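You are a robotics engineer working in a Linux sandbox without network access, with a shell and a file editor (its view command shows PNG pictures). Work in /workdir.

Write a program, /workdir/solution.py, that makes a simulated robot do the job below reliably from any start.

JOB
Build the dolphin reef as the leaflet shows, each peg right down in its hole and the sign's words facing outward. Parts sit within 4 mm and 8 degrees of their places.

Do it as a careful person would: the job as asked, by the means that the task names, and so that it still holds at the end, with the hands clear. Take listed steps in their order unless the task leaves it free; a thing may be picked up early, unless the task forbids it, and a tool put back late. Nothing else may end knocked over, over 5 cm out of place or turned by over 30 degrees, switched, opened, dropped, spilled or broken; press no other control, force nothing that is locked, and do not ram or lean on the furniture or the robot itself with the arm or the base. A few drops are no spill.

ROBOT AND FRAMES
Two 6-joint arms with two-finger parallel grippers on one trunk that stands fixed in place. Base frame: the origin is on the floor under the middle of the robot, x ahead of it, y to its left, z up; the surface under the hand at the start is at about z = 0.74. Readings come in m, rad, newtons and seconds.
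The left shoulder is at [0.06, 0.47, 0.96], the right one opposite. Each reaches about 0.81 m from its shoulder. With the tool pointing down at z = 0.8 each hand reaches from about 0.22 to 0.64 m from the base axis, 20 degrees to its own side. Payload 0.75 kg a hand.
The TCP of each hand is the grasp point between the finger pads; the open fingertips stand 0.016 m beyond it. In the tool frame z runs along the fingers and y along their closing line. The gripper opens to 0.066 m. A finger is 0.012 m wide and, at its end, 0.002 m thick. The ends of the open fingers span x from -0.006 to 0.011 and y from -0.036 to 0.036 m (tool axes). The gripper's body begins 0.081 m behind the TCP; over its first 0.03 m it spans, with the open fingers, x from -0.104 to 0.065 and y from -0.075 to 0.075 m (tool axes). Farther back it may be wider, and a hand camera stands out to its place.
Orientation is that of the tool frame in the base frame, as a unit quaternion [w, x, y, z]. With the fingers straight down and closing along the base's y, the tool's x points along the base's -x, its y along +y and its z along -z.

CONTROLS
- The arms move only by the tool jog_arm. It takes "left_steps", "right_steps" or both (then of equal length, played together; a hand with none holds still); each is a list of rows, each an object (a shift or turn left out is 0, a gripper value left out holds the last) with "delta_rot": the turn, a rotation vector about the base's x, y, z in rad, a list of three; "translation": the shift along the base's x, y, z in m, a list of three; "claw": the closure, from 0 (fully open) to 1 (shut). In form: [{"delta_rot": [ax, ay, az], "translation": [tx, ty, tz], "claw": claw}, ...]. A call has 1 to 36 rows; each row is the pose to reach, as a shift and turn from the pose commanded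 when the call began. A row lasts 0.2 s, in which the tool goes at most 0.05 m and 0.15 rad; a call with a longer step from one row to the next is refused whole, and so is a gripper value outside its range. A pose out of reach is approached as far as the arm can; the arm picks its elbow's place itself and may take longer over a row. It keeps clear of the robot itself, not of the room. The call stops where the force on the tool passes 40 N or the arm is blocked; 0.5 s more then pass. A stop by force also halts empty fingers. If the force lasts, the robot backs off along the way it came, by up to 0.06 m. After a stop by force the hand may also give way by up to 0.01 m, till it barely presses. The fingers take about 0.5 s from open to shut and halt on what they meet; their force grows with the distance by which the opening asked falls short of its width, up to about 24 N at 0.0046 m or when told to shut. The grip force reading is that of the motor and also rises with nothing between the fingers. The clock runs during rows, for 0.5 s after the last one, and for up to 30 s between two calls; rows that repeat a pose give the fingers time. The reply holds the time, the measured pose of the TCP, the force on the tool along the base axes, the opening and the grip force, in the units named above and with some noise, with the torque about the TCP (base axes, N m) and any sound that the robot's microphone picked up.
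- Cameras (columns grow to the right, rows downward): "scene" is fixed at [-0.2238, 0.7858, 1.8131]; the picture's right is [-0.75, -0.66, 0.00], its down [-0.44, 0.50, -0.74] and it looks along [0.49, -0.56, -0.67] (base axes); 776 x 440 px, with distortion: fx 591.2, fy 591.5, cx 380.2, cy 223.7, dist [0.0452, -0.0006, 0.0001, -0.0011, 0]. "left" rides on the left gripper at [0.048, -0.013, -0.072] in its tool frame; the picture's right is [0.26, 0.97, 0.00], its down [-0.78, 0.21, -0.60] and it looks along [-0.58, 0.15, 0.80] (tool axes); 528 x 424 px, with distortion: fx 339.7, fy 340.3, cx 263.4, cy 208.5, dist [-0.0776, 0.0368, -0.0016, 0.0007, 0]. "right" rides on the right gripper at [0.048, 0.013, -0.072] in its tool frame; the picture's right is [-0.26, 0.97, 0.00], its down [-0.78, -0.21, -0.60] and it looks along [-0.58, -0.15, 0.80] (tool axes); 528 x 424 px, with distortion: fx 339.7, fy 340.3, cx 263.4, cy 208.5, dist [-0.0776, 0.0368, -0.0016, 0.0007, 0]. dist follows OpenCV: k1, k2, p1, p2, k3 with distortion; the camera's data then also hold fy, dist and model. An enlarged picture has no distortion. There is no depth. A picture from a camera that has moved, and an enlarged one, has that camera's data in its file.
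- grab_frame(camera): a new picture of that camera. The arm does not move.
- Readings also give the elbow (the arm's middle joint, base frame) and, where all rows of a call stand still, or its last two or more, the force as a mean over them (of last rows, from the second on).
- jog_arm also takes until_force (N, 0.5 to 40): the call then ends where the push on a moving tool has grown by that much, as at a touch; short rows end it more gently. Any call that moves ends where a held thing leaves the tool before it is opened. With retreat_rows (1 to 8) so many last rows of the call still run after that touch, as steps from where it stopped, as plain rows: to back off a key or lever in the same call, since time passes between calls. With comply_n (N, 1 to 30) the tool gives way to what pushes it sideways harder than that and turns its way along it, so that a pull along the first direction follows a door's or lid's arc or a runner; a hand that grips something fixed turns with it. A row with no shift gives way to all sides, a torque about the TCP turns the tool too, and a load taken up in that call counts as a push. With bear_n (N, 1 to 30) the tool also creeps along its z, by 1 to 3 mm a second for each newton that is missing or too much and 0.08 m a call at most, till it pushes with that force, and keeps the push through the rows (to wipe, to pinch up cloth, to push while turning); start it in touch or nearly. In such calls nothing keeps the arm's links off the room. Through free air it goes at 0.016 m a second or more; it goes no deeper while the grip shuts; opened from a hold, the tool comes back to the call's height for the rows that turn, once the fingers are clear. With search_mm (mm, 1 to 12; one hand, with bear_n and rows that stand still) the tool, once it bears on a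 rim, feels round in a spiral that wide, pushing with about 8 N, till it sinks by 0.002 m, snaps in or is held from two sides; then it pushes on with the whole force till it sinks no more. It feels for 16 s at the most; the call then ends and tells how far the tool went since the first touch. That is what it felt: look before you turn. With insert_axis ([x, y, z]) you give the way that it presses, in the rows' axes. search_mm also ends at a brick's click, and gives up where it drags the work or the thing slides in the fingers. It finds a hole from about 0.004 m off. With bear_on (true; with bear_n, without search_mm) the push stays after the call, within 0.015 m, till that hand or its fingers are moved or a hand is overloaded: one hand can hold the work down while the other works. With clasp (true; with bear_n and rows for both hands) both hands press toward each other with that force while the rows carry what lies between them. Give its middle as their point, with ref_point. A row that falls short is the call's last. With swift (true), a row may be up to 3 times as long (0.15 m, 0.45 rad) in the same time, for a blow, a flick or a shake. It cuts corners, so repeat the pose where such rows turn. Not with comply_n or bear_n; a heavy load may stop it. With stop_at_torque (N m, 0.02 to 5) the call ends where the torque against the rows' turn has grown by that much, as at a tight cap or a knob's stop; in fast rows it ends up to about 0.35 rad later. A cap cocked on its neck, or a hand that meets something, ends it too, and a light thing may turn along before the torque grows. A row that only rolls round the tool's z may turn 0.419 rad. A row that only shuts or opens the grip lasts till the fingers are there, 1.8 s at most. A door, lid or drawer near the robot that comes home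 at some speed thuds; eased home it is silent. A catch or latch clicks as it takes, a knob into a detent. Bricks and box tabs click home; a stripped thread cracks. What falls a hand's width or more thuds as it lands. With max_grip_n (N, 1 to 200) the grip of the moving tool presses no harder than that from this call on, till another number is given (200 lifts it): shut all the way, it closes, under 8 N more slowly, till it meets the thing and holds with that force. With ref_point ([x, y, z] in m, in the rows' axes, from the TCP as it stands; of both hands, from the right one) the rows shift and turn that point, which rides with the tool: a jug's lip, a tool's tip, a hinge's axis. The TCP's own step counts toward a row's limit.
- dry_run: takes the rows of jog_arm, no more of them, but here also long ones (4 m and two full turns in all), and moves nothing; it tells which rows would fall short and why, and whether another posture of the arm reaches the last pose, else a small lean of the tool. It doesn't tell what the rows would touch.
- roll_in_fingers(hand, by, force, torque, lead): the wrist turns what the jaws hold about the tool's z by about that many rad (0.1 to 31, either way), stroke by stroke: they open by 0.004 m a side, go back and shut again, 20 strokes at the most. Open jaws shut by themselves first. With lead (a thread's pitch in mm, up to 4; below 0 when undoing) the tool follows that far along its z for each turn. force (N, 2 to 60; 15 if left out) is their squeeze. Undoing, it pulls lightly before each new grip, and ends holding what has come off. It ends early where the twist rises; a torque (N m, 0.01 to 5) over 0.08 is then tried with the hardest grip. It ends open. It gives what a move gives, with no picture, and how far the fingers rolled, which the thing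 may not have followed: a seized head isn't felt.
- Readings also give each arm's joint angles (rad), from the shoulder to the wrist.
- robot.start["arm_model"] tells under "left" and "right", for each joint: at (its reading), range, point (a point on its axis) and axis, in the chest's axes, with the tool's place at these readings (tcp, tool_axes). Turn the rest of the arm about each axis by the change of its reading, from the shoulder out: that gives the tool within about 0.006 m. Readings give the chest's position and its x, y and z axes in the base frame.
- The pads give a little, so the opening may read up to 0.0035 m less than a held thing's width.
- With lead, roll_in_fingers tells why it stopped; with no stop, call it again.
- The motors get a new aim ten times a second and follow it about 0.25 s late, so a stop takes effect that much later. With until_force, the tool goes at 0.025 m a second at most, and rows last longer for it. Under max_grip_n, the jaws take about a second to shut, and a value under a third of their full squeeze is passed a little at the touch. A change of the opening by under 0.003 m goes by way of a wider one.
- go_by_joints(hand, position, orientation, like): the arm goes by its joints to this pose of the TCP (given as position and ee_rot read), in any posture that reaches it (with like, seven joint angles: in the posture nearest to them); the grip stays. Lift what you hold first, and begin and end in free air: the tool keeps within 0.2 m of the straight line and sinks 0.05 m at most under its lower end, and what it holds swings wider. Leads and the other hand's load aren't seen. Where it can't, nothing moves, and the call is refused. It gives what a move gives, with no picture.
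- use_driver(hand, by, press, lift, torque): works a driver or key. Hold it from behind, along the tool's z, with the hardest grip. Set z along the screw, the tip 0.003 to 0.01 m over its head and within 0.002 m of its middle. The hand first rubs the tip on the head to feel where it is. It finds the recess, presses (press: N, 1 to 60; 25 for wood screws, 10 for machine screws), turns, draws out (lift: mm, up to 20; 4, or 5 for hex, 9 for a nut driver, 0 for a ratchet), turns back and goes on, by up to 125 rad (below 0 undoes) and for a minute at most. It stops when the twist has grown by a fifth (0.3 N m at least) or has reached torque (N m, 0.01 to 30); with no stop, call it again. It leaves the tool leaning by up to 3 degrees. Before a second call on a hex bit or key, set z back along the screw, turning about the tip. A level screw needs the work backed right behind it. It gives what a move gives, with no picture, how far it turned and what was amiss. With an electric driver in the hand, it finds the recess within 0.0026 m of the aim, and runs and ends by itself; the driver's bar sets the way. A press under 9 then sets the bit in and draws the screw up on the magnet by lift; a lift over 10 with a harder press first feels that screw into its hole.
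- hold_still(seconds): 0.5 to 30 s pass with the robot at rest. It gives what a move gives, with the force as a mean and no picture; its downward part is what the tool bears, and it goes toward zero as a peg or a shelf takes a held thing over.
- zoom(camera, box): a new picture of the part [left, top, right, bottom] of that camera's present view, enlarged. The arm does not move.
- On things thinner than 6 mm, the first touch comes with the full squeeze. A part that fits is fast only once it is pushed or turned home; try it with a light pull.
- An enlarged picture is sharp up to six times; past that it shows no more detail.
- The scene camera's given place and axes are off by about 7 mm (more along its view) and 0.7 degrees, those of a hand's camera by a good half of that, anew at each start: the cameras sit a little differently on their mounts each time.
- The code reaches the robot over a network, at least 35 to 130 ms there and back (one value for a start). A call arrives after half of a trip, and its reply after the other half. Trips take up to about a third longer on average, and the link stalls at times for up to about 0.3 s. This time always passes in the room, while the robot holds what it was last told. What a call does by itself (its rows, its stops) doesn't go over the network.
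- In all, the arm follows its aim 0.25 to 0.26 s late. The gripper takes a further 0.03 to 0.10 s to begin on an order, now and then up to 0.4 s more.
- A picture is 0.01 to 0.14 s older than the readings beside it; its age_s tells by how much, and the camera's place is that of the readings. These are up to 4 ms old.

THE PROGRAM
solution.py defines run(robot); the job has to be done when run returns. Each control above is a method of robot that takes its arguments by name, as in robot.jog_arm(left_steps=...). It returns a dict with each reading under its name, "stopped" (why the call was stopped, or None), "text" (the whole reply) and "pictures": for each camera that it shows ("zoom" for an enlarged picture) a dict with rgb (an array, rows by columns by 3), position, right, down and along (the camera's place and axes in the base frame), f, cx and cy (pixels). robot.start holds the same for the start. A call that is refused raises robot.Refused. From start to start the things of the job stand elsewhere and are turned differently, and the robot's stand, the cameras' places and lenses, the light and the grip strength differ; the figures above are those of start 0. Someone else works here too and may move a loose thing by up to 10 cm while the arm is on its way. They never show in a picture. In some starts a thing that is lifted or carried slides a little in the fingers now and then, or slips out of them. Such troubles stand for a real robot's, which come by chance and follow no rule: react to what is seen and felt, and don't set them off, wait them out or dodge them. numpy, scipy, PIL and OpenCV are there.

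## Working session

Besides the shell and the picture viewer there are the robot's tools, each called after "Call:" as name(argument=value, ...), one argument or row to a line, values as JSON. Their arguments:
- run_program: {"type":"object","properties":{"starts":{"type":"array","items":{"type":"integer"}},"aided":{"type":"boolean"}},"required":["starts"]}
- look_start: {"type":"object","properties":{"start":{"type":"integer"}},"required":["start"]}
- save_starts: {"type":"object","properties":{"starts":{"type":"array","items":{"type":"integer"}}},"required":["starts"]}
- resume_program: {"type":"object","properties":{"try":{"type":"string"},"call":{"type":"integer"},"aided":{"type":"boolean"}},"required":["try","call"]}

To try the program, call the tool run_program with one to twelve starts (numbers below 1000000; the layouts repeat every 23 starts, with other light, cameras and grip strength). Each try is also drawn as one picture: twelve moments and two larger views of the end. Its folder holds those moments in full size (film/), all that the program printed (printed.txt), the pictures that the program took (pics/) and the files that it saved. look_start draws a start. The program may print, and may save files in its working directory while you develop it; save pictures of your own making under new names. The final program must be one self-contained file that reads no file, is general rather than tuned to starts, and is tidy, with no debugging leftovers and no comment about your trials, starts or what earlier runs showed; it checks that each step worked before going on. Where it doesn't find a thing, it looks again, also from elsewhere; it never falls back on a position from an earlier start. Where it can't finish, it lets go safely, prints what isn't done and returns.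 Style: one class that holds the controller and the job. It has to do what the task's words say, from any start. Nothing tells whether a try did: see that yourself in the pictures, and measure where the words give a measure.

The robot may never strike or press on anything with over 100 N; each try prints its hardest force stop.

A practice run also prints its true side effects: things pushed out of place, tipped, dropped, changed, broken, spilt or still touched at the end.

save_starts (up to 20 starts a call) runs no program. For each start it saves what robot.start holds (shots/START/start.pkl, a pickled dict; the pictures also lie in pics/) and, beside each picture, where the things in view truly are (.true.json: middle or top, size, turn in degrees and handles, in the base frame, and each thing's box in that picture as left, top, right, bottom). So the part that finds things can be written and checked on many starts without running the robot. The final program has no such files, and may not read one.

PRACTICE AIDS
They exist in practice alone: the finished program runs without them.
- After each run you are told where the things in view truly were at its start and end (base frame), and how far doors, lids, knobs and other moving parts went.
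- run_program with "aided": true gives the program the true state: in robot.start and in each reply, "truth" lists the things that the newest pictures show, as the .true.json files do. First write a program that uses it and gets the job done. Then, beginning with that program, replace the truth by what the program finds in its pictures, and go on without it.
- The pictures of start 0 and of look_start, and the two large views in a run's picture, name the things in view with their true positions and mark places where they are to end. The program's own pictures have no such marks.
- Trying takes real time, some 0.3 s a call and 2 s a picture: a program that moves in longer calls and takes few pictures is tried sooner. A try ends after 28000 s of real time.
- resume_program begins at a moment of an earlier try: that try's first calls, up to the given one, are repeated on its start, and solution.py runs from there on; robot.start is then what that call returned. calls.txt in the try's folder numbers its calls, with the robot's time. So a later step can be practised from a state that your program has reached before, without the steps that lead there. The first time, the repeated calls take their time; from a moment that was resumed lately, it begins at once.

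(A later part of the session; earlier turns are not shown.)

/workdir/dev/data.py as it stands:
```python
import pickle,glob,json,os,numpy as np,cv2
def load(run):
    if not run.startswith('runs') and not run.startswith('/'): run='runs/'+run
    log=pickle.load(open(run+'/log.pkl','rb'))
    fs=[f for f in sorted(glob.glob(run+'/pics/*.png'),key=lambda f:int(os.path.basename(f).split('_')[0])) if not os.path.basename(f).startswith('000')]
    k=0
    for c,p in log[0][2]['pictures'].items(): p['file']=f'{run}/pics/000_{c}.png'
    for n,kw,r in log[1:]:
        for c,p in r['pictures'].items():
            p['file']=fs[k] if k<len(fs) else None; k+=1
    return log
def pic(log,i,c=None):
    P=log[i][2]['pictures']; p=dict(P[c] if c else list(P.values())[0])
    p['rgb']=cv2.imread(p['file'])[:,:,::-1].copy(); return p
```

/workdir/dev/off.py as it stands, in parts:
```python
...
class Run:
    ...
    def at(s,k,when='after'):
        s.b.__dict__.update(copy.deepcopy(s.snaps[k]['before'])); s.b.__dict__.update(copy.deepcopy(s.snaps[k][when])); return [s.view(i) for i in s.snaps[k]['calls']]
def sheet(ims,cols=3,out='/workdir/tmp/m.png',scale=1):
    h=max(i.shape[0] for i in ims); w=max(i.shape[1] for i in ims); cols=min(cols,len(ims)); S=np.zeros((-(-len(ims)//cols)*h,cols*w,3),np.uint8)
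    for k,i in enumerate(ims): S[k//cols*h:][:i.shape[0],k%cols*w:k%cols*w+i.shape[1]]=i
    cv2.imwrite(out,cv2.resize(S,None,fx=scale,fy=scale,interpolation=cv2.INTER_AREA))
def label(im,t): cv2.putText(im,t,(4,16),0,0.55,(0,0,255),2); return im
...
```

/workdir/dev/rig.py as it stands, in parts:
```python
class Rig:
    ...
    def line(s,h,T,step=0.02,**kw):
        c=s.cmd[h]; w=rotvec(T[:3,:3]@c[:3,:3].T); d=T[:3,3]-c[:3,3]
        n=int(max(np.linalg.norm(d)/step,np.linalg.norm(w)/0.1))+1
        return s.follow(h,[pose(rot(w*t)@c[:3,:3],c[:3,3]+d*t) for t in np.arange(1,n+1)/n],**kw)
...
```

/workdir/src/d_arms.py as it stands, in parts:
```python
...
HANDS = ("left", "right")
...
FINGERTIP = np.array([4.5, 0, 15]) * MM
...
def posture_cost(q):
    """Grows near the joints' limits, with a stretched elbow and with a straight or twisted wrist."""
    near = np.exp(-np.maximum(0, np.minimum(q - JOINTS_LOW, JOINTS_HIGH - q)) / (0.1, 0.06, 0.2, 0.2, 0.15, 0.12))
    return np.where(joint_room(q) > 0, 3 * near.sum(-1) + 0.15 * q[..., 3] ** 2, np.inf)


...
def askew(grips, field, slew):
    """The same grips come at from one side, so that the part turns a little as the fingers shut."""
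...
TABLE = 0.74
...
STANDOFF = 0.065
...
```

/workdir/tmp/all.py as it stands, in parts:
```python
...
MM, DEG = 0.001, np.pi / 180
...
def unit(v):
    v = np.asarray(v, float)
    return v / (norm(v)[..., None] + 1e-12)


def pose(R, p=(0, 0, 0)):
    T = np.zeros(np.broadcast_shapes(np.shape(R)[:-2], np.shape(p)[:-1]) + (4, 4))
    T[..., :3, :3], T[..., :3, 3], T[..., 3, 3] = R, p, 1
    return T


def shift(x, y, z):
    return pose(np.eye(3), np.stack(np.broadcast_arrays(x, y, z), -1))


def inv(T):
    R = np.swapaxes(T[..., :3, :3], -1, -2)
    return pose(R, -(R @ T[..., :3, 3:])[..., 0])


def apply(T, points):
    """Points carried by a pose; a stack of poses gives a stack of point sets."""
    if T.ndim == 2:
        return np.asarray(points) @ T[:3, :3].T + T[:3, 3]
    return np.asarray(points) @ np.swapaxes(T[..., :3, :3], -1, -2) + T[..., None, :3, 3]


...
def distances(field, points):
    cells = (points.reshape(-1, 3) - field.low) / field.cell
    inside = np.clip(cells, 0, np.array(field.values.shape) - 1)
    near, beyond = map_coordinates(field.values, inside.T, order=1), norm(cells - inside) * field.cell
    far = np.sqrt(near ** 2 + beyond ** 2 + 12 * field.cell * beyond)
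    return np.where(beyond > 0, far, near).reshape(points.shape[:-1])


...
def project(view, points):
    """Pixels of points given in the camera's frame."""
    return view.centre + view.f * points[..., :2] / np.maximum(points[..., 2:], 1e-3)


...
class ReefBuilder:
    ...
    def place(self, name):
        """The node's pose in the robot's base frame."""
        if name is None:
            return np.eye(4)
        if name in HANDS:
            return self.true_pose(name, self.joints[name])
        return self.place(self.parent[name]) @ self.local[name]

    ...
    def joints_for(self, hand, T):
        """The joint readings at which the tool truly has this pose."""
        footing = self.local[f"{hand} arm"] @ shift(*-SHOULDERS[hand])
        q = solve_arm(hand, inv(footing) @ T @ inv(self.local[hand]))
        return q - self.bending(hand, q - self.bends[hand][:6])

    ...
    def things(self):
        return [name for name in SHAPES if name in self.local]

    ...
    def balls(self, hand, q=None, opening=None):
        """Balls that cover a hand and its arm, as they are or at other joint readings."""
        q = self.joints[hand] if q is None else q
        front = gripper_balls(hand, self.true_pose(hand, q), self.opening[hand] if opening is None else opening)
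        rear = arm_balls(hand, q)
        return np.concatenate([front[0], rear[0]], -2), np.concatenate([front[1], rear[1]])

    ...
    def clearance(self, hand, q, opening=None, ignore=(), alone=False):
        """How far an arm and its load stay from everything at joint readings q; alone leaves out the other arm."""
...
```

Call:
run_program(
  starts=[139,142,156,157,158,159,160],
)

```text
start 139: the program ran to its end; ended at 841 s after 451 calls; force stops 0; side effects: none; picture: runs/018_start139/film.png
truly, at the start (base frame, m): orange coral middle [0.455, 0.363, 0.779], turned -94.0 degrees; pink coral middle [0.448, 0.263, 0.774], turned -94.0 degrees; green seaweed middle [0.364, 0.279, 0.781], turned -57.0 degrees; tall wave middle [0.365, 0.058, 0.809], turned -71.0 degrees; medium wave middle [0.714, 0.302, 0.792], turned -110.0 degrees; short wave middle [0.669, 0.187, 0.775], turned 172.0 degrees; pegged turtle middle [0.304, -0.399, 0.759], turned -50.0 degrees; title sign middle [0.501, -0.25, 0.766], turned -95.0 degrees; large leaping dolphin middle [0.671, -0.314, 0.804], turned -95.0 degrees; medium leaping dolphin middle [0.59, -0.256, 0.802], turned -95.0 degrees; small leaping dolphin middle [0.579, -0.385, 0.798], turned -95.0 degrees; reef base middle [0.548, -0.008, 0.761], turned -90.0 degrees; drying board middle [0.537, 0.308, 0.75], turned -94.0 degrees; drying board middle [0.58, -0.316, 0.764], turned -95.0 degrees
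truly, at the end (base frame, m): orange coral middle [0.611, 0.007, 0.801], turned -90.0 degrees; pink coral middle [0.537, -0.123, 0.796], turned -90.0 degrees; green seaweed middle [0.541, 0.125, 0.81], turned 90.0 degrees; tall wave middle [0.604, -0.073, 0.838], turned -90.0 degrees; medium wave middle [0.577, 0.07, 0.822], turned -90.0 degrees; short wave middle [0.537, -0.035, 0.804], turned -90.0 degrees; pegged turtle middle [0.499, 0.056, 0.788], turned -90.0 degrees; title sign middle [0.479, -0.045, 0.788], turned -90.0 degrees; large leaping dolphin middle [0.604, -0.063, 0.923], turned -90.0 degrees; medium leaping dolphin middle [0.578, 0.079, 0.888], turned -91.0 degrees; small leaping dolphin middle [0.538, -0.028, 0.85], turned -91.0 degrees; hammer snout middle [0.459, 0.535, 0.747], turned -84.0 degrees; side fin middle [0.459, 0.617, 0.748], turned -90.0 degrees; drying board middle [0.58, -0.315, 0.764], turned -95.0 degrees; drying board middle [0.537, 0.308, 0.75], turned -94.0 degrees; small back fin middle [0.632, 0.57, 0.772], turned -90.0 degrees
The dolphin reef is built.
sea 1 l p1 53s | pincor 8 lr p1 86s | oracor 8 l p1 48s | showav 15 lr p1 114s | medwav 4 l p1 57s | talwav 2 r p1 64s | sig 0 r p1 52s | tur 5 rlr p1 123s | smadol 1 r p1 46s | meddol 5 r p1 55s | lardol 3 r p1 39s
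real 1250 s, cpu 159 s

start 142: the program ran to its end; ended at 920 s after 475 calls; force stops 0; side effects: none; picture: runs/018_start142/film.png
truly, at the start (base frame, m): orange coral middle [0.464, 0.231, 0.779], turned -88.0 degrees; pink coral middle [0.468, 0.131, 0.774], turned -88.0 degrees; green seaweed middle [0.57, 0.34, 0.781], turned -33.0 degrees; tall wave middle [0.29, 0.075, 0.809], turned 43.0 degrees; medium wave middle [0.396, -0.026, 0.792], turned -122.0 degrees; short wave middle [0.727, 0.293, 0.775], turned -13.0 degrees; pegged turtle middle [0.264, -0.206, 0.759], turned 53.0 degrees; title sign middle [0.482, -0.406, 0.766], turned -90.0 degrees; large leaping dolphin middle [0.657, -0.455, 0.804], turned -90.0 degrees; medium leaping dolphin middle [0.572, -0.405, 0.802], turned -90.0 degrees; small leaping dolphin middle [0.571, -0.534, 0.798], turned -90.0 degrees; reef base middle [0.548, -0.108, 0.761], turned -90.0 degrees; drying board middle [0.551, 0.184, 0.75], turned -88.0 degrees; drying board middle [0.567, -0.465, 0.764], turned -90.0 degrees
truly, at the end (base frame, m): orange coral middle [0.611, -0.093, 0.801], turned 90.0 degrees; pink coral middle [0.537, -0.223, 0.796], turned -90.0 degrees; green seaweed middle [0.541, 0.025, 0.81], turned -90.0 degrees; tall wave middle [0.604, -0.173, 0.838], turned -90.0 degrees; medium wave middle [0.577, -0.03, 0.822], turned -90.0 degrees; short wave middle [0.537, -0.135, 0.804], turned -90.0 degrees; pegged turtle middle [0.499, -0.045, 0.788], turned -90.0 degrees; title sign middle [0.479, -0.145, 0.788], turned -90.0 degrees; large leaping dolphin middle [0.604, -0.163, 0.923], turned -89.0 degrees; medium leaping dolphin middle [0.577, -0.022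, 0.888], turned -90.0 degrees; small leaping dolphin middle [0.537, -0.128, 0.85], turned -90.0 degrees; hinge pin middle [0.578, 0.488, 0.761], turned -90.0 degrees; hinge pin middle [0.578, 0.532, 0.761], turned -90.0 degrees; drying board middle [0.567, -0.464, 0.764], turned -90.0 degrees; large back fin middle [0.632, 0.55, 0.782], turned -90.0 degrees; peg block middle [0.604, 0.51, 0.753], turned -90.0 degrees
The dolphin reef is built.
sea 2 l p1 58s | pincor 8 lr p1 89s | oracor 9 lr p1 91s | showav 9 lr p1 108s | medwav 5 r p1 66s | talwav 2 r p2 113s | sig 0 r p1 64s | tur 1 r p1 66s | smadol 1 r p1 61s | meddol 1 r p1 57s | lardol 3 r p1 41s
real 1307 s, cpu 155 s

start 156: the program ran to its end; ended at 958 s after 522 calls; force stops 0; side effects: none; picture: runs/018_start156/film.png
truly, at the start (base frame, m): orange coral middle [0.439, 0.28, 0.779], turned -85.0 degrees; pink coral middle [0.448, 0.18, 0.774], turned -85.0 degrees; green seaweed middle [0.686, 0.169, 0.781], turned -155.0 degrees; tall wave middle [0.728, 0.293, 0.749], turned -74.0 degrees; medium wave middle [0.434, 0.403, 0.792], turned 111.0 degrees; short wave middle [0.639, 0.41, 0.775], turned 73.0 degrees; pegged turtle middle [0.458, -0.566, 0.759], turned 131.0 degrees; title sign middle [0.501, -0.324, 0.766], turned -85.0 degrees; large leaping dolphin middle [0.68, -0.355, 0.804], turned -85.0 degrees; medium leaping dolphin middle [0.591, -0.314, 0.802], turned -85.0 degrees; small leaping dolphin middle [0.603, -0.443, 0.798], turned -85.0 degrees; side fin middle [0.464, 0.652, 0.748], turned -90.0 degrees; side fin middle [0.459, 0.567, 0.748], turned -90.0 degrees; hinge pin middle [0.578, 0.626, 0.761], turned -90.0 degrees; shark head middle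 [0.554, 0.768, 0.761], turned -90.0 degrees; hammer snout middle [0.459, 0.484, 0.747], turned -84.0 degrees
truly, at the end (base frame, m): orange coral middle [0.611, -0.043, 0.801], turned 90.0 degrees; pink coral middle [0.537, -0.173, 0.796], turned -90.0 degrees; green seaweed middle [0.541, 0.075, 0.81], turned 90.0 degrees; tall wave middle [0.604, -0.123, 0.838], turned -90.0 degrees; medium wave middle [0.577, 0.02, 0.822], turned -91.0 degrees; short wave middle [0.537, -0.085, 0.804], turned -90.0 degrees; pegged turtle middle [0.499, 0.006, 0.788], turned -90.0 degrees; title sign middle [0.479, -0.095, 0.788], turned -90.0 degrees; large leaping dolphin middle [0.604, -0.113, 0.923], turned -91.0 degrees; medium leaping dolphin middle [0.577, 0.028, 0.888], turned -90.0 degrees; small leaping dolphin middle [0.537, -0.078, 0.85], turned -90.0 degrees; hammer snout middle [0.459, 0.484, 0.747], turned -84.0 degrees; side fin middle [0.459, 0.567, 0.748], turned -90.0 degrees; hinge pin middle [0.578, 0.582, 0.761], turned -90.0 degrees; side fin middle [0.464, 0.652, 0.748], turned -90.0 degrees; drying board middle [0.591, -0.374, 0.764], turned -84.0 degrees
The dolphin reef is built.
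sea 5 l p1 56s | pincor 8 lr p1 93s | oracor 11 lr p1 83s | showav 9 lr p1 102s | medwav 5 l p1 63s | talwav 11 lr p1 86s | sig 0 r p4 102s | tur 2 r p2 89s | smadol 1 r p1 50s | meddol 4 r p1 53s | lardol 3 r p1 49s
real 1399 s, cpu 163 s

start 157: the program ran to its end; ended at 915 s after 488 calls; force stops 0; side effects: none; picture: runs/018_start157/film.png
truly, at the start (base frame, m): orange coral middle [0.432, 0.341, 0.779], turned -89.0 degrees; pink coral middle [0.434, 0.241, 0.774], turned -89.0 degrees; green seaweed middle [0.718, 0.281, 0.781], turned -124.0 degrees; tall wave middle [0.36, 0.316, 0.809], turned 106.0 degrees; medium wave middle [0.726, 0.317, 0.749], turned 62.0 degrees; short wave middle [0.401, -0.102, 0.775], turned 43.0 degrees; pegged turtle middle [0.285, -0.229, 0.759], turned -72.0 degrees; title sign middle [0.501, -0.251, 0.766], turned -108.0 degrees; large leaping dolphin middle [0.653, -0.351, 0.804], turned -108.0 degrees; medium leaping dolphin middle [0.587, -0.277, 0.802], turned -108.0 degrees; small leaping dolphin middle [0.547, -0.401, 0.798], turned -108.0 degrees; reef base middle [0.548, -0.008, 0.761], turned -90.0 degrees; drying board middle [0.564, -0.333, 0.764], turned -108.0 degrees; drying board middle [0.518, 0.294, 0.75], turned -89.0 degrees
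truly, at the end (base frame, m): orange coral middle [0.611, 0.007, 0.801], turned 90.0 degrees; pink coral middle [0.537, -0.122, 0.796], turned 90.0 degrees; green seaweed middle [0.541, 0.125, 0.81], turned -90.0 degrees; tall wave middle [0.604, -0.073, 0.838], turned -89.0 degrees; medium wave middle [0.577, 0.07, 0.822], turned -90.0 degrees; short wave middle [0.537, -0.035, 0.804], turned -90.0 degrees; pegged turtle middle [0.499, 0.056, 0.788], turned -92.0 degrees; title sign middle [0.479, -0.045, 0.788], turned -90.0 degrees; large leaping dolphin middle [0.604, -0.063, 0.923], turned -90.0 degrees; medium leaping dolphin middle [0.577, 0.078, 0.888], turned -90.0 degrees; small leaping dolphin middle [0.537, -0.028, 0.85], turned -91.0 degrees; hammer snout middle [0.459, 0.535, 0.747], turned -84.0 degrees; side fin middle [0.459, 0.617, 0.748], turned -90.0 degrees; hinge pin middle [0.578, 0.544, 0.761], turned -90.0 degrees; drying board middle [0.563, -0.332, 0.764], turned -108.0 degrees; hinge pin middle [0.578, 0.588, 0.761], turned -90.0 degrees
The dolphin reef is built.
sea 4 l p1 58s | pincor 8 lr p2 117s | oracor 6 l p1 53s | showav 2 r p1 54s | medwav 17 lrl p2 143s | talwav 9 lr p3 135s | sig 1 r p2 66s | tur 3 r p1 63s | smadol 1 r p1 51s | meddol 6 r p1 52s | lardol 3 r p1 45s
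real 1350 s, cpu 155 s

start 158: the program ran to its end; ended at 975 s after 503 calls; force stops 0; side effects: none; picture: runs/018_start158/film.png
truly, at the start (base frame, m): orange coral middle [0.457, 0.285, 0.779], turned -89.0 degrees; pink coral middle [0.458, 0.185, 0.774], turned -89.0 degrees; green seaweed middle [0.642, 0.409, 0.781], turned -146.0 degrees; tall wave middle [0.745, 0.356, 0.809], turned -101.0 degrees; medium wave middle [0.733, 0.23, 0.792], turned 10.0 degrees; short wave middle [0.363, 0.347, 0.775], turned -56.0 degrees; pegged turtle middle [0.412, -0.41, 0.755], turned 134.0 degrees; title sign middle [0.483, -0.302, 0.766], turned -93.0 degrees; large leaping dolphin middle [0.655, -0.36, 0.804], turned -93.0 degrees; medium leaping dolphin middle [0.573, -0.305, 0.802], turned -93.0 degrees; small leaping dolphin middle [0.565, -0.435, 0.798], turned -93.0 degrees; drying board middle [0.543, 0.236, 0.75], turned -89.0 degrees; reef base middle [0.548, -0.058, 0.761], turned -90.0 degrees; drying board middle [0.565, -0.365, 0.764], turned -93.0 degrees
truly, at the end (base frame, m): orange coral middle [0.611, -0.043, 0.801], turned 90.0 degrees; pink coral middle [0.537, -0.173, 0.796], turned -90.0 degrees; green seaweed middle [0.541, 0.075, 0.81], turned 90.0 degrees; tall wave middle [0.604, -0.123, 0.838], turned -90.0 degrees; medium wave middle [0.577, 0.02, 0.822], turned -90.0 degrees; short wave middle [0.537, -0.085, 0.804], turned -90.0 degrees; pegged turtle middle [0.499, 0.006, 0.788], turned -90.0 degrees; title sign middle [0.479, -0.095, 0.788], turned -90.0 degrees; large leaping dolphin middle [0.604, -0.113, 0.923], turned -89.0 degrees; medium leaping dolphin middle [0.577, 0.028,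 0.888], turned -90.0 degrees; small leaping dolphin middle [0.537, -0.078, 0.85], turned -91.0 degrees; hammer snout middle [0.459, 0.484, 0.747], turned -84.0 degrees; side fin middle [0.459, 0.567, 0.748], turned -90.0 degrees; hinge pin middle [0.578, 0.494, 0.761], turned -90.0 degrees; hinge pin middle [0.578, 0.538, 0.761], turned -90.0 degrees; drying board middle [0.565, -0.365, 0.764], turned -94.0 degrees
[105] Trouble: the left arm was stopped: stopped in row 13 (left hand): the held thing left the tool; the commanded pose is now the measured one.
The dolphin reef is built.
sea 1 l p1 59s | pincor 8 lr p1 91s | oracor 11 l p0 26s | oracor 11 lr p1 92s | showav 10 lr p1 87s | medwav 8 l p1 73s | talwav 12 lr p1 93s | sig 0 r p1 50s | tur 15 rlr p1 172s | smadol 1 r p1 46s | meddol 4 r p1 54s | lardol 3 r p1 49s
real 1368 s, cpu 174 s

start 159: the program ran to its end; ended at 419 s after 229 calls; force stops 0; side effects: none; picture: runs/018_start159/film.png
truly, at the start (base frame, m): orange coral middle [0.448, 0.278, 0.779], turned -87.0 degrees; pink coral middle [0.453, 0.178, 0.774], turned -87.0 degrees; green seaweed middle [0.547, 0.402, 0.781], turned 157.0 degrees; tall wave middle [0.695, 0.307, 0.809], turned 73.0 degrees; medium wave middle [0.271, 0.065, 0.792], turned 17.0 degrees; short wave middle [0.689, 0.145, 0.76], turned 94.0 degrees; pegged turtle middle [0.33, -0.08, 0.759], turned 19.0 degrees; title sign middle [0.474, -0.336, 0.766], turned -89.0 degrees; large leaping dolphin middle [0.65, -0.379, 0.804], turned -89.0 degrees; medium leaping dolphin middle [0.564, -0.331, 0.802], turned -89.0 degrees; small leaping dolphin middle [0.567, -0.461, 0.798], turned -89.0 degrees; drying board middle [0.536, 0.233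, 0.75], turned -87.0 degrees; reef base middle [0.548, -0.058, 0.761], turned -90.0 degrees; hammer snout middle [0.459, 0.485, 0.747], turned -84.0 degrees; drying board middle [0.56, -0.392, 0.764], turned -89.0 degrees
truly, at the end (base frame, m): orange coral middle [0.611, -0.043, 0.801], turned -90.0 degrees; pink coral middle [0.537, -0.173, 0.796], turned -90.0 degrees; green seaweed middle [0.541, 0.075, 0.81], turned 90.0 degrees; tall wave middle [0.695, 0.307, 0.809], turned 73.0 degrees; medium wave middle [0.271, 0.065, 0.792], turned 17.0 degrees; short wave middle [0.689, 0.145, 0.76], turned 94.0 degrees; pegged turtle middle [0.33, -0.08, 0.759], turned 19.0 degrees; title sign middle [0.474, -0.336, 0.766], turned -89.0 degrees; large leaping dolphin middle [0.65, -0.379, 0.804], turned -89.0 degrees; medium leaping dolphin middle [0.564, -0.331, 0.802], turned -89.0 degrees; small leaping dolphin middle [0.567, -0.461, 0.798], turned -89.0 degrees; hammer snout middle [0.459, 0.485, 0.747], turned -84.0 degrees; side fin middle [0.459, 0.567, 0.748], turned -90.0 degrees; drying board middle [0.56, -0.392, 0.764], turned -89.0 degrees; side fin middle [0.464, 0.652, 0.748], turned -90.0 degrees; small back fin middle [0.632, 0.52, 0.772], turned -90.0 degrees
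[175] Trouble: no hand can get the short wave to its hole.
[181] Trouble: no hand can get the short wave to its hole.
[187] Trouble: no hand can get the short wave to its hole.
[193] Trouble: no hand can get the short wave to its hole.
[199] Trouble: no hand can get the short wave to its hole.
[205] Trouble: no hand can get the short wave to its hole.
[211] Trouble: no hand can get the short wave to its hole.
[217] Trouble: no hand can get the short wave to its hole.
[223] Trouble: no hand can get the short wave to its hole.
Not done: short wave, medium wave, tall wave, sign, turtle, small dolphin, medium dolphin, large dolphin.
sea 2 l p1 53s | pincor 8 lr p1 95s | oracor 11 lr p1 84s | showav 0  p0 22s | showav 0  p0 3s | showav 0  p0 2s | showav 0  p0 2s | showav 0  p0 2s | showav 0  p0 2s | showav 0  p0 2s | showav 0  p0 2s | showav 0  p0 2s
real 630 s, cpu 98 s

start 160: the program ran to its end; ended at 840 s after 446 calls; force stops 0; side effects: none; picture: runs/018_start160/film.png
truly, at the start (base frame, m): orange coral middle [0.463, 0.364, 0.779], turned -91.0 degrees; pink coral middle [0.462, 0.264, 0.774], turned -91.0 degrees; green seaweed middle [0.716, 0.282, 0.781], turned -89.0 degrees; tall wave middle [0.279, 0.397, 0.809], turned 71.0 degrees; medium wave middle [0.383, 0.096, 0.792], turned -119.0 degrees; short wave middle [0.735, 0.351, 0.775], turned -129.0 degrees; pegged turtle middle [0.351, -0.131, 0.759], turned 106.0 degrees; title sign middle [0.501, -0.328, 0.766], turned -76.0 degrees; large leaping dolphin middle [0.683, -0.332, 0.804], turned -76.0 degrees; medium leaping dolphin middle [0.588, -0.304, 0.802], turned -76.0 degrees; small leaping dolphin middle [0.62, -0.43, 0.798], turned -76.0 degrees; reef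 base middle [0.548, -0.008, 0.761], turned -90.0 degrees; drying board middle [0.547, 0.313, 0.75], turned -91.0 degrees
truly, at the end (base frame, m): orange coral middle [0.611, 0.007, 0.801], turned 90.0 degrees; pink coral middle [0.537, -0.123, 0.796], turned 90.0 degrees; green seaweed middle [0.541, 0.125, 0.81], turned -90.0 degrees; tall wave middle [0.604, -0.073, 0.838], turned -90.0 degrees; medium wave middle [0.577, 0.07, 0.822], turned -90.0 degrees; short wave middle [0.537, -0.035, 0.804], turned -90.0 degrees; pegged turtle middle [0.499, 0.055, 0.788], turned -89.0 degrees; title sign middle [0.479, -0.045, 0.788], turned -90.0 degrees; large leaping dolphin middle [0.604, -0.063, 0.923], turned -90.0 degrees; medium leaping dolphin middle [0.577, 0.079, 0.888], turned -91.0 degrees; small leaping dolphin middle [0.537, -0.028, 0.85], turned -91.0 degrees; hammer snout middle [0.459, 0.534, 0.747], turned -84.0 degrees; hinge pin middle [0.578, 0.544, 0.761], turned -90.0 degrees; drying board middle [0.548, 0.313, 0.75], turned -91.0 degrees; drying board middle [0.597, -0.363, 0.764], turned -76.0 degrees; small back fin middle [0.632, 0.57, 0.772], turned -90.0 degrees
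The dolphin reef is built.
sea 7 l p2 63s | pincor 8 lr p1 107s | oracor 6 l p1 55s | showav 5 l p2 71s | medwav 2 l p1 65s | talwav 10 lr p1 100s | sig 0 r p1 57s | tur 3 r p1 71s | smadol 4 r p1 61s | meddol 4 r p1 58s | lardol 3 r p1 50s
real 1204 s, cpu 140 s
```

```bash
cd /workdir && grep -n -A16 "INSTALL short wave" runs/018_start159/dev.txt | cut -c1-200 | head -50; cat dev/sh.py
```

```text
224:[165 322s] INSTALL short wave
225-[165 322s]  inspect short wave
226-[166 326s]   travel left [ 7.  7. 12. -5. 10. -4.] gap 30 0.1s
227-[167 326s]   fit#163 l all 0.62 [-0.7  0.2 -0.5  0.   0.1  0. ]
228-[168 326s]   fit#164 l short wave 0.13 [0. 0. 0. 0. 0. 0.]
229-[168 326s]   agree short wave 0.00
230-[168 326s]  forget short wave by locate
231-[168 326s]   identify#165 [66.8 14.7 76.5] False short wave 0.43 short wave 0.43 short wave 0.43 short wave 0.42 4.2s
232-[168 326s]  forget short wave by inspect
233-[170 336s]   travel left [  6.   5.  12.  -4.   9. -22.] gap 30 0.1s
234-[171 336s]   fit#167 l all 0.71 [ 0.3  0.2  1.2  0.1 -0.  -0.1]
235-[172 336s]   identify#168 [67.2 14.4 76. ] True short wave 0.61 short wave 0.57 short wave 0.57 short wave 0.55 3.1s
236-[173 344s]   travel left [  4.   6.  13.   1.   7. -18.] gap 30 0.0s
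237-[174 344s]   fit#170 l all 0.57 [ 0.3  0.8  1.7 -0.1 -0.1  0.1]
238-[175 344s]   fit#171 l short wave 0.78 [ 0.9  8.   1.4  0.7 -0.1  1.3]
239-[175 344s]   agree short wave 0.79
240-[175 344s] FAILED next_part Trouble('no hand can get the short wave to its hole') ['f', 'next_part', 'install', 'install', 'pick', 'plan_pick', 'plan_pick']
--
242:[178 350s] INSTALL short wave
243-[178 350s]  inspect short wave
244-[179 353s]   travel left [ 7.  7. 12. -6.  9. -6.] gap 30 0.0s
245-[180 353s]   fit#173 l all 0.70 [-0.5  0.   0.1  0.2  0.  -0. ]
246-[181 353s]   fit#174 l short wave 0.57 [ 0.7  0.3  0.4  0.6 -0.4  0.1]
247-[181 353s]   agree short wave 0.56
248-[181 353s] FAILED next_part Trouble('no hand can get the short wave to its hole') ['f', 'next_part', 'install', 'install', 'pick', 'plan_pick', 'plan_pick']
249-[181 353s] RECOVER True
250:[184 358s] INSTALL short wave
251-[184 358s]  inspect short wave
252-[185 360s]   travel left [ 7.  7. 12. -7.  9. -6.] gap 30 0.0s
253-[186 360s]   fit#176 l all 0.69 [-0.2 -0.2 -0.3  0.   0.  -0. ]
254-[187 360s]   fit#177 l short wave 0.60 [ 0.2 -0.1  0.1  0.3  0.   0.4]
255-[187 360s]   agree short wave 0.60
256-[187 360s] FAILED next_part Trouble('no hand can get the short wave to its hole') ['f', 'next_part', 'install', 'install', 'pick', 'plan_pick', 'plan_pick']
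257-[187 360s] RECOVER False
258:[190 366s] INSTALL short wave
259-[190 366s]  inspect short wave
260-[191 367s]   travel left [ 7.  7. 12. -7.  9. -6.] gap 30 0.0s
261-[192 367s]   fit#179 l all 0.70 [ 0.5  0.5  1.2  0.  -0.1  0.1]
262-[193 367s]   fit#180 l short wave 0.63 [-0.3  0.1 -0.1  0.3 -0.1  0.2]
263-[193 367s]   agree short wave 0.64
264-[193 367s] FAILED next_part Trouble('no hand can get the short wave to its hole') ['f', 'next_part', 'install', 'install', 'pick', 'plan_pick', 'plan_pick']
265-[193 367s] RECOVER True
266:[196 373s] INSTALL short wave
267-[196 373s]  inspect short wave
268-[197 374s]   travel left [ 7.  7. 12. -7.  9. -6.] gap 30 0.0s
269-[198 374s]   fit#182 l all 0.68 [-0.5 -0.5 -1.1  0.   0.1 -0.1]
270-[199 374s]   fit#183 l short wave 0.59 [ 0.1 -0.1  0.1  0.1 -0.   0.2]
271-[199 374s]   agree short wave 0.59
272-[199 374s] FAILED next_part Trouble('no hand can get the short wave to its hole') ['f', 'next_part', 'install', 'install', 'pick', 'plan_pick', 'plan_pick']
273-[199 374s] RECOVER True
from off import *
R=Run(sys.argv[1]); ims=[]
for a in sys.argv[2:]:
    if a[0]=='c': v=R.view(int(a[1:])); ims.append(label(np.clip(v.image[:,:,::-1],0,255).astype(np.uint8),a)); continue
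    for v in R.at(int(a.strip('b')),'before' if 'b' in a else 'after'): ims.append(label(overlay(R.b,v,scale=int(os.environ.get('Z',1))),a))
sheet(ims,int(os.environ.get('C',3)))
```

View /workdir/runs/018_start159/film.png

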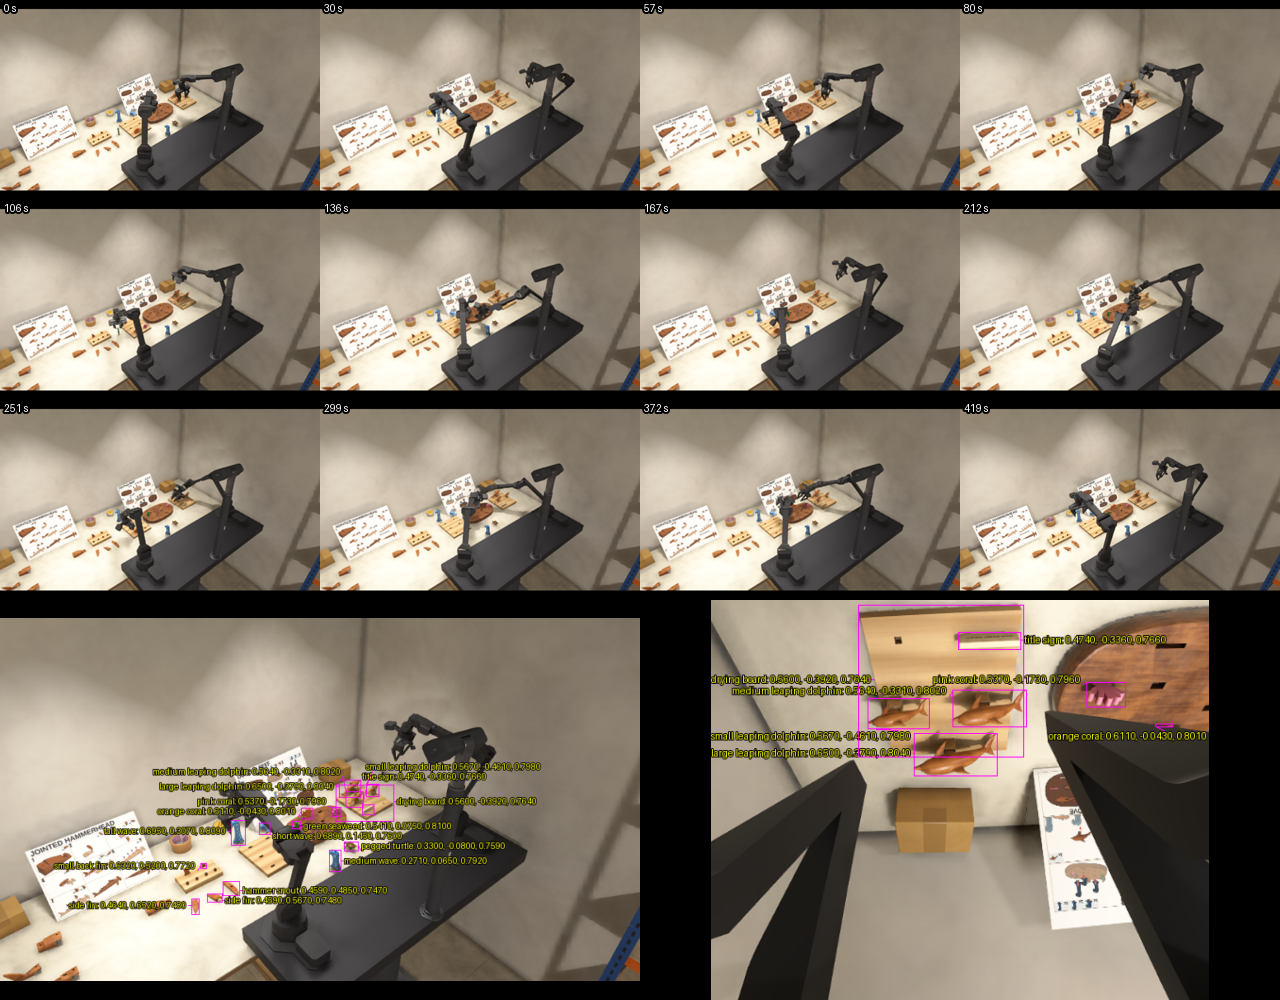

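```bash
cd /workdir && Z=1 C=3 ./py dev/sh.py 018_start159 163 c168 168 170 171 177
```

```text
(no output)
```

View /workdir/tmp/m.png

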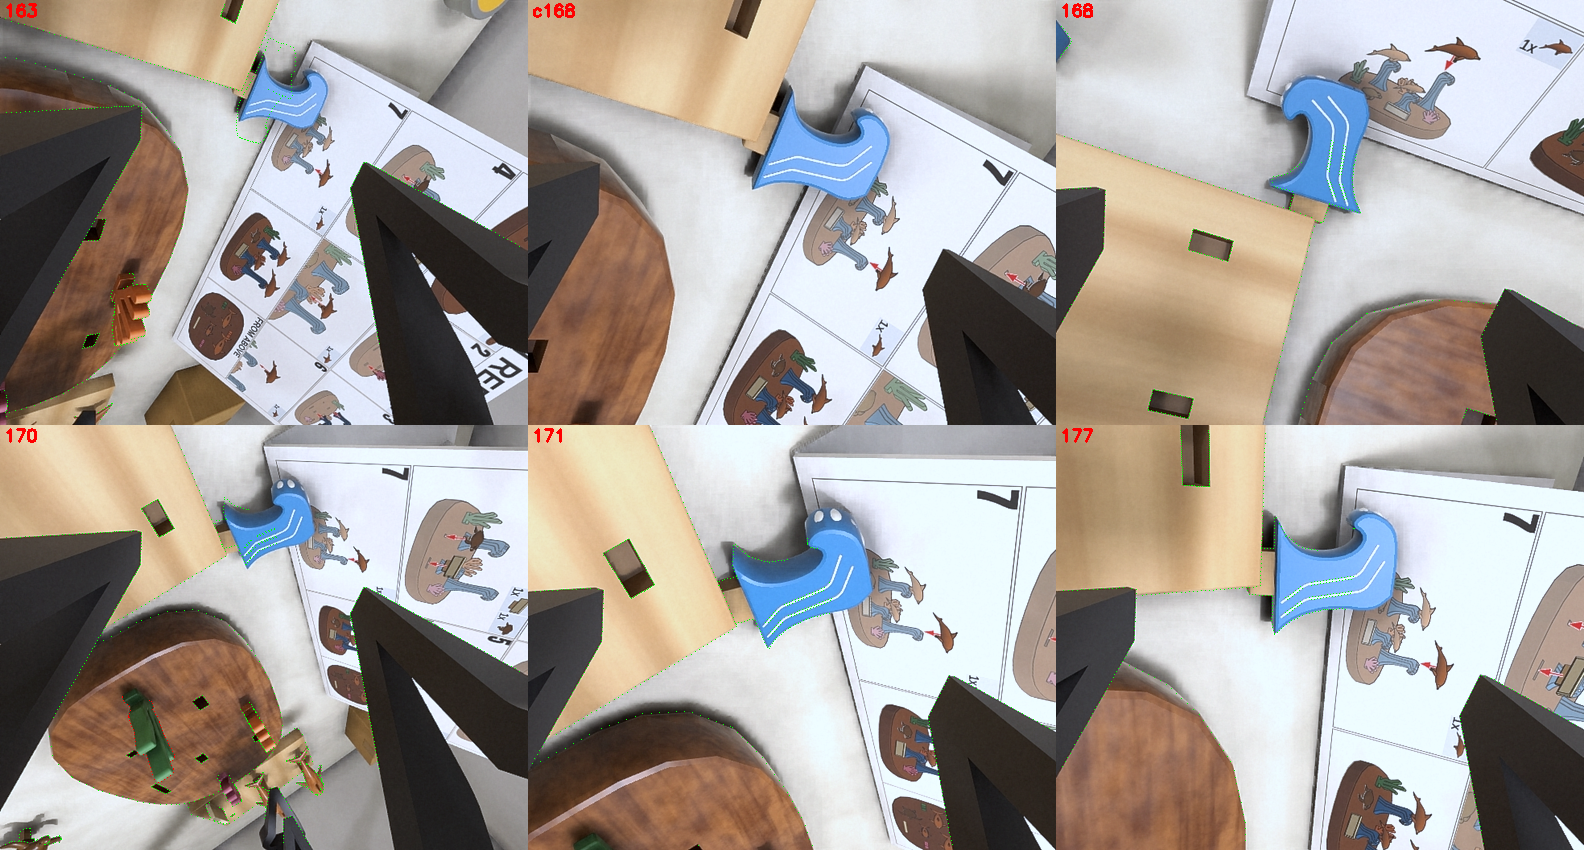

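```bash
cd /workdir && cat > tmp/lf.py <<'E'
from off import *
np.set_printoptions(precision=1)
r=Run('018_start159'); b=r.b
# triangulate leaflet corners
def tri(obs):
    A=np.zeros((3,3)); y=np.zeros(3)
    for k,(u,v) in obs:
        vw=r.at(k)[0]; C=inv(b.place('base'))@b.place(vw.camera); d=unit(C[:3,:3]@np.r_[np.array([u,v])-vw.centre,vw.f]); P=np.eye(3)-np.outer(d,d); A+=P; y+=P@C[:3,3]
    return np.linalg.solve(A,y)*1000
print('lower left',tri([(163,(315,40)),(168,(1246-1056,99)),(170,(262,458-425)),(171,(791-528,453-425)),(177,(1344-1056,465-425))]))
def onz(k,u,v,z=-0.042):
    vw=r.at(k)[0]; C=inv(b.place('base'))@b.place(vw.camera); d=C[:3,:3]@np.r_[np.array([u,v])-vw.centre,vw.f]; return (C[:3,3]+d*(z-C[2,3])/d[2])*1000
print(onz(163,172,338),onz(170,326,692-425),onz(163,315,40))
r.at(177); T=inv(b.place('base'))@b.place('short wave'); V=apply(T,b.solids['short wave'].verts)*1000
print(T[:3,:3].round(2)*100,V.min(0),V.max(0))
for sl in (0.3,0.35,0.4): print(sl,(V[:,1]-sl*(V[:,2]+42)).max())
b.bench=b.place('base'); part='short wave'; G=b.grips[part]; T=b.place(part)
for h in HANDS:
    tools=T@G.pose; q=b.joints_for(h,np.array([tools,shift(0,0,.035)@tools,tools@shift(0,0,-.02),tools@shift(0,0,-STANDOFF)]))
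    c=posture_cost(q).max(0); ok=np.isfinite(c); print(h,ok.sum(),len(G))
    if ok.any():
      gaps=b.clearance(h,q[:,ok],G.opening[ok],(part,),alone=True).min(0)
      z=b.zones.pop('leaflet'); g2=b.clearance(h,q[:,ok],G.opening[ok],(part,),alone=True).min(0); b.zones['leaflet']=z
      for g,cc,a,a2 in zip(G[ok],c[ok],gaps,g2):
        if a2>0: print(apply(g.pose,FINGERTIP)*1000,(T@g.pose)[:3,2]*100,g.pose[:3,1],'w',g.width*1000,g.opening*1000,'c %.1f gap %.1f %.1f'%(cc,a*1000,a2*1000))
E
./py tmp/lf.py
```

```text
lower left [-250.8  153.7  -29.9]
[177.1 196.1 -42. ] [171.2 193.7 -42. ] [-252.   165.9  -42. ]
[[-100.    3.   -6.]
 [  -7.  -46.   88.]
 [   0.   89.   46.]] [-233.8  107.1  -42.9] [-172.9  176.4    1.4]
0.3 167.62517250430653
0.35 166.2481430080316
0.4 164.87777298590967
left 13 496
right 0 496
```

```bash
cd /workdir && cat > tmp/lf2.py <<'E'
from off import *
np.set_printoptions(precision=1)
r=Run('018_start159'); b=r.b
r.at(177)
b.bench=b.place('base'); part='short wave'; G0=b.grips[part]; T=b.place(part)
z=b.zones.pop('leaflet')
for slew in (0,-0.2,0.2,-0.4,0.4):
    h='left'; G=askew(G0,b.fields[part],slew)
    tools=T@G.pose; q=b.joints_for(h,np.array([tools,shift(0,0,.035)@tools,tools@shift(0,0,-.02),tools@shift(0,0,-STANDOFF)]))
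    c=posture_cost(q).max(0); ok=np.isfinite(c); print(slew,ok.sum(),len(G))
    for k in np.flatnonzero(ok):
        g=G[k]; P,R=b.balls(h,q[:,k],g.opening); P=P.reshape(-1,3); R=np.tile(R,4)
        o={'table':(P[:,2]-TABLE-R).min()}
        for n in b.things():
            if n!=part: o[n]=(distances(b.fields[n],apply(inv(b.place(n)),P))-R).min()
        pl=z.planes[0]@inv(b.bench); o['leaf']=((P@pl[:,:3].T+pl[:,3]).max(-1)-R).min()
        if slew==0 or min(v for n,v in o.items() if n!='leaf')>0: print(apply(g.pose,FINGERTIP)*1000,(T@g.pose)[:3,2]*100,g.pose[:3,1],'w %.0f %.0f c %.1f'%(g.width*1000,g.opening*1000,c[k]),{n:round(v*1000,1) for n,v in o.items() if v<0.005})
E
./py tmp/lf2.py
```

```text
0 13 496
[-2.5  0.  22. ] [ 84.2   6.3 -53.6] [1. 0. 0.] w 25 45 c 2.6 {'seaweed': np.float64(-21.7), 'base': np.float64(-6.7), 'coral board': np.float64(2.3), 'leaf': np.float64(0.1)}
[-2.5  0.  22. ] [ 73.6   5.5 -67.5] [1. 0. 0.] w 25 45 c 3.3 {'seaweed': np.float64(1.8), 'base': np.float64(-1.2), 'leaf': np.float64(-0.7)}
[-2.5  0.  22. ] [ 73.6   5.5 -67.5] [-1.  0.  0.] w 25 45 c 2.8 {'seaweed': np.float64(1.8), 'base': np.float64(-15.7), 'coral board': np.float64(-8.2), 'leaf': np.float64(-0.6)}
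[ 7.5  0.  42. ] [ 84.2   6.3 -53.6] [1. 0. 0.] w 45 65 c 3.0 {'seaweed': np.float64(-8.8), 'coral board': np.float64(2.3), 'leaf': np.float64(-13.6)}
[ 7.5  0.  42. ] [ 84.2   6.3 -53.6] [-1.  0.  0.] w 45 65 c 2.9 {'table': np.float64(-6.7), 'seaweed': np.float64(-8.8), 'base': np.float64(-5.8), 'coral board': np.float64(-26.7), 'leaf': np.float64(-13.6)}
[ 7.5  0.  42. ] [ 73.6   5.5 -67.5] [-1.  0.  0.] w 45 65 c 3.8 {'base': np.float64(-3.6), 'coral board': np.float64(0.9), 'leaf': np.float64(-14.3)}
[ 0.  0. -7.] [ 92.2   6.9 -38.2] [1. 0. 0.] w 20 32 c 2.4 {'table': np.float64(-19.8), 'seaweed': np.float64(-24.5), 'base': np.float64(-23.3), 'coral board': np.float64(-13.6)}
[ 0.  0. -7.] [ 92.2   6.9 -38.2] [-1.  0.  0.] w 20 32 c 2.7 {'table': np.float64(-56.9), 'seaweed': np.float64(-24.5), 'base': np.float64(-23.3), 'coral board': np.float64(-35.4)}
[ 0.  0. -7.] [ 84.2   6.3 -53.6] [1. 0. 0.] w 20 32 c 1.5 {'table': np.float64(-0.7), 'seaweed': np.float64(-18.0), 'base': np.float64(-13.6), 'coral board': np.float64(-10.6)}
[ 0.  0. -7.] [ 84.2   6.3 -53.6] [-1.  0.  0.] w 20 32 c 1.5 {'table': np.float64(-29.3), 'seaweed': np.float64(-17.5), 'base': np.float64(-15.4), 'coral board': np.float64(-35.8)}
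[ 0.  0. -7.] [ 73.6   5.5 -67.5] [1. 0. 0.] w 20 25 c 1.3 {'table': np.float64(1.7), 'seaweed': np.float64(-13.8), 'base': np.float64(-4.6), 'coral board': np.float64(-9.5)}
[ 0.  0. -7.] [ 73.6   5.5 -67.5] [-1.  0.  0.] w 20 32 c 1.3 {'table': np.float64(-1.6), 'seaweed': np.float64(-13.8), 'base': np.float64(-11.2), 'coral board': np.float64(-21.6)}
[ 0.  0. -7.] [ 60.8   4.6 -79.3] [-1.  0.  0.] w 20 25 c 1.8 {'table': np.float64(2.1), 'seaweed': np.float64(3.9), 'base': np.float64(-6.4), 'coral board': np.float64(-9.4)}
-0.2 25 496
[-2.5  0.  22. ] [ 74.1 -13.2 -65.8] [ 1.  -0.2  0. ] w 25 49 c 1.7 {'leaf': np.float64(-1.0)}
[-2.5 -0.  22. ] [ 61.3 -15.  -77.5] [ 1.  -0.2  0. ] w 25 49 c 1.7 {'leaf': np.float64(-1.7)}
[-2.5 -0.  22. ] [ 61.3 -15.  -77.5] [-1.   0.2  0. ] w 25 49 c 1.5 {'leaf': np.float64(-1.6)}
[ 7.5  0.  42. ] [ 84.6 -10.9 -52.1] [ 1.  -0.2  0. ] w 45 66 c 2.1 {'coral board': np.float64(3.6), 'leaf': np.float64(-8.7)}
[ 7.5 -0.  42. ] [ 74.1 -13.2 -65.8] [ 1.  -0.2  0. ] w 45 66 c 1.8 {'leaf': np.float64(-9.4)}
[ 7.5  0.  42. ] [ 61.3 -15.  -77.5] [ 1.  -0.2  0. ] w 45 66 c 2.8 {'leaf': np.float64(-10.0)}
[ 7.5  0.  42. ] [ 61.3 -15.  -77.5] [-1.   0.2  0. ] w 45 66 c 2.1 {'leaf': np.float64(-9.9)}
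[ 7.8  0.  45. ] [ 82.6   4.6 -56.1] [ 0.9 -0.2 -0.3] w 44 66 c 2.7 {'seaweed': np.float64(4.9), 'base': np.float64(2.8), 'leaf': np.float64(-18.3)}
[ 7.8  0.  45. ] [ 72.7  -2.5 -68.6] [ 0.9 -0.2 -0.3] w 44 66 c 2.6 {'leaf': np.float64(-19.0)}
0.2 0 496
-0.4 19 496
[-2.5  0.  22. ] [ 60.  -34.  -72.4] [ 0.9 -0.4  0. ] w 25 53 c 2.4 {'leaf': np.float64(-5.8)}
[-2.5 -0.  22. ] [ 60.  -34.  -72.4] [-0.9  0.4  0. ] w 25 53 c 3.3 {'coral board': np.float64(2.4), 'leaf': np.float64(-5.7)}
[-2.5 -0.  22. ] [ 45.4 -35.6 -81.7] [ 0.9 -0.4  0. ] w 25 53 c 2.9 {'leaf': np.float64(-6.4)}
[-2.5  0.  22. ] [ 45.4 -35.6 -81.7] [-0.9  0.4  0. ] w 25 53 c 2.8 {'leaf': np.float64(-6.2)}
[ 7.5  0.  42. ] [ 60.  -34.  -72.4] [ 0.9 -0.4  0. ] w 45 66 c 1.7 {'leaf': np.float64(-8.4)}
[ 7.5  0.  42. ] [ 60.  -34.  -72.4] [-0.9  0.4  0. ] w 45 66 c 2.9 {'leaf': np.float64(-8.4)}
[ 7.5  0.  42. ] [ 45.4 -35.6 -81.7] [-0.9  0.4  0. ] w 45 66 c 5.0 {'leaf': np.float64(-8.1)}
[ 7.7  0.  45. ] [ 72.5 -21.2 -65.5] [ 0.9 -0.4 -0.3] w 44 66 c 2.9 {'leaf': np.float64(-14.6)}
[ 7.8 -0.  45. ] [ 72.5 -21.2 -65.5] [-0.9  0.4  0.3] w 44 66 c 3.1 {'coral board': np.float64(2.3), 'leaf': np.float64(-14.5)}
[ 7.8 -0.  45. ] [ 59.9 -28.8 -74.7] [ 0.9 -0.4 -0.3] w 44 66 c 1.8 {'leaf': np.float64(-15.2)}
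[ 7.8  0.  45. ] [ 59.9 -28.8 -74.7] [-0.9  0.4  0.3] w 44 66 c 1.7 {'leaf': np.float64(-15.1)}
0.4 0 496
```

```bash
cd /workdir && cat > tmp/lf3.py <<'E'
from off import *
ims=[]
for d in sorted(glob.glob('runs/01[678]_*')):
    r=Run(d.split('/')[1]); b=r.b; best=None
    for k,s in enumerate(r.snaps):
        if len(s['names'])<8 or len(s['calls'])>1 or 'spot' in s or s['q']<0.4: continue
        b.__dict__.update(s['before']); b.__dict__.update(s['after'])
        if 'base' not in b.local: continue
        L=r.L[s['calls'][0]]; c=L[1]['camera']
        if c=='scene' or L[1]['box'][2]-L[1]['box'][0]<500: continue
        C=inv(b.place(c+' camera'))@b.place('base'); P=apply(C,np.array([[-250,150,-42],[170,150,-42],[-40,200,100]])*MM); u=np.abs(P[:,:2]/P[:,2:])/(0.77,0.62)
        if P[:,2].min()>0.05 and (best is None or u.max()<best[0]): best=u.max(),k
    v=r.at(best[1])[0]; C=inv(b.place(v.camera))@b.place('base')
    x,y=np.meshgrid(np.arange(-330,270,1.5),np.arange(300,60,-1.5)); P=np.dstack([x,y,x*0-42])*MM
    im=cv2.remap(np.clip(v.image[:,:,::-1],0,255).astype(np.uint8),project(v,apply(C,P)).astype(np.float32),None,1)
    f=lambda x,y:(int((x+330)/1.5),int((300-y)/1.5)); cv2.line(im,f(-250,138),f(170,138),(0,0,255))
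    ims.append(label(im,d[-3:]))
sheet(ims,4)
E
./py tmp/lf3.py
```

```text
(no output)
```

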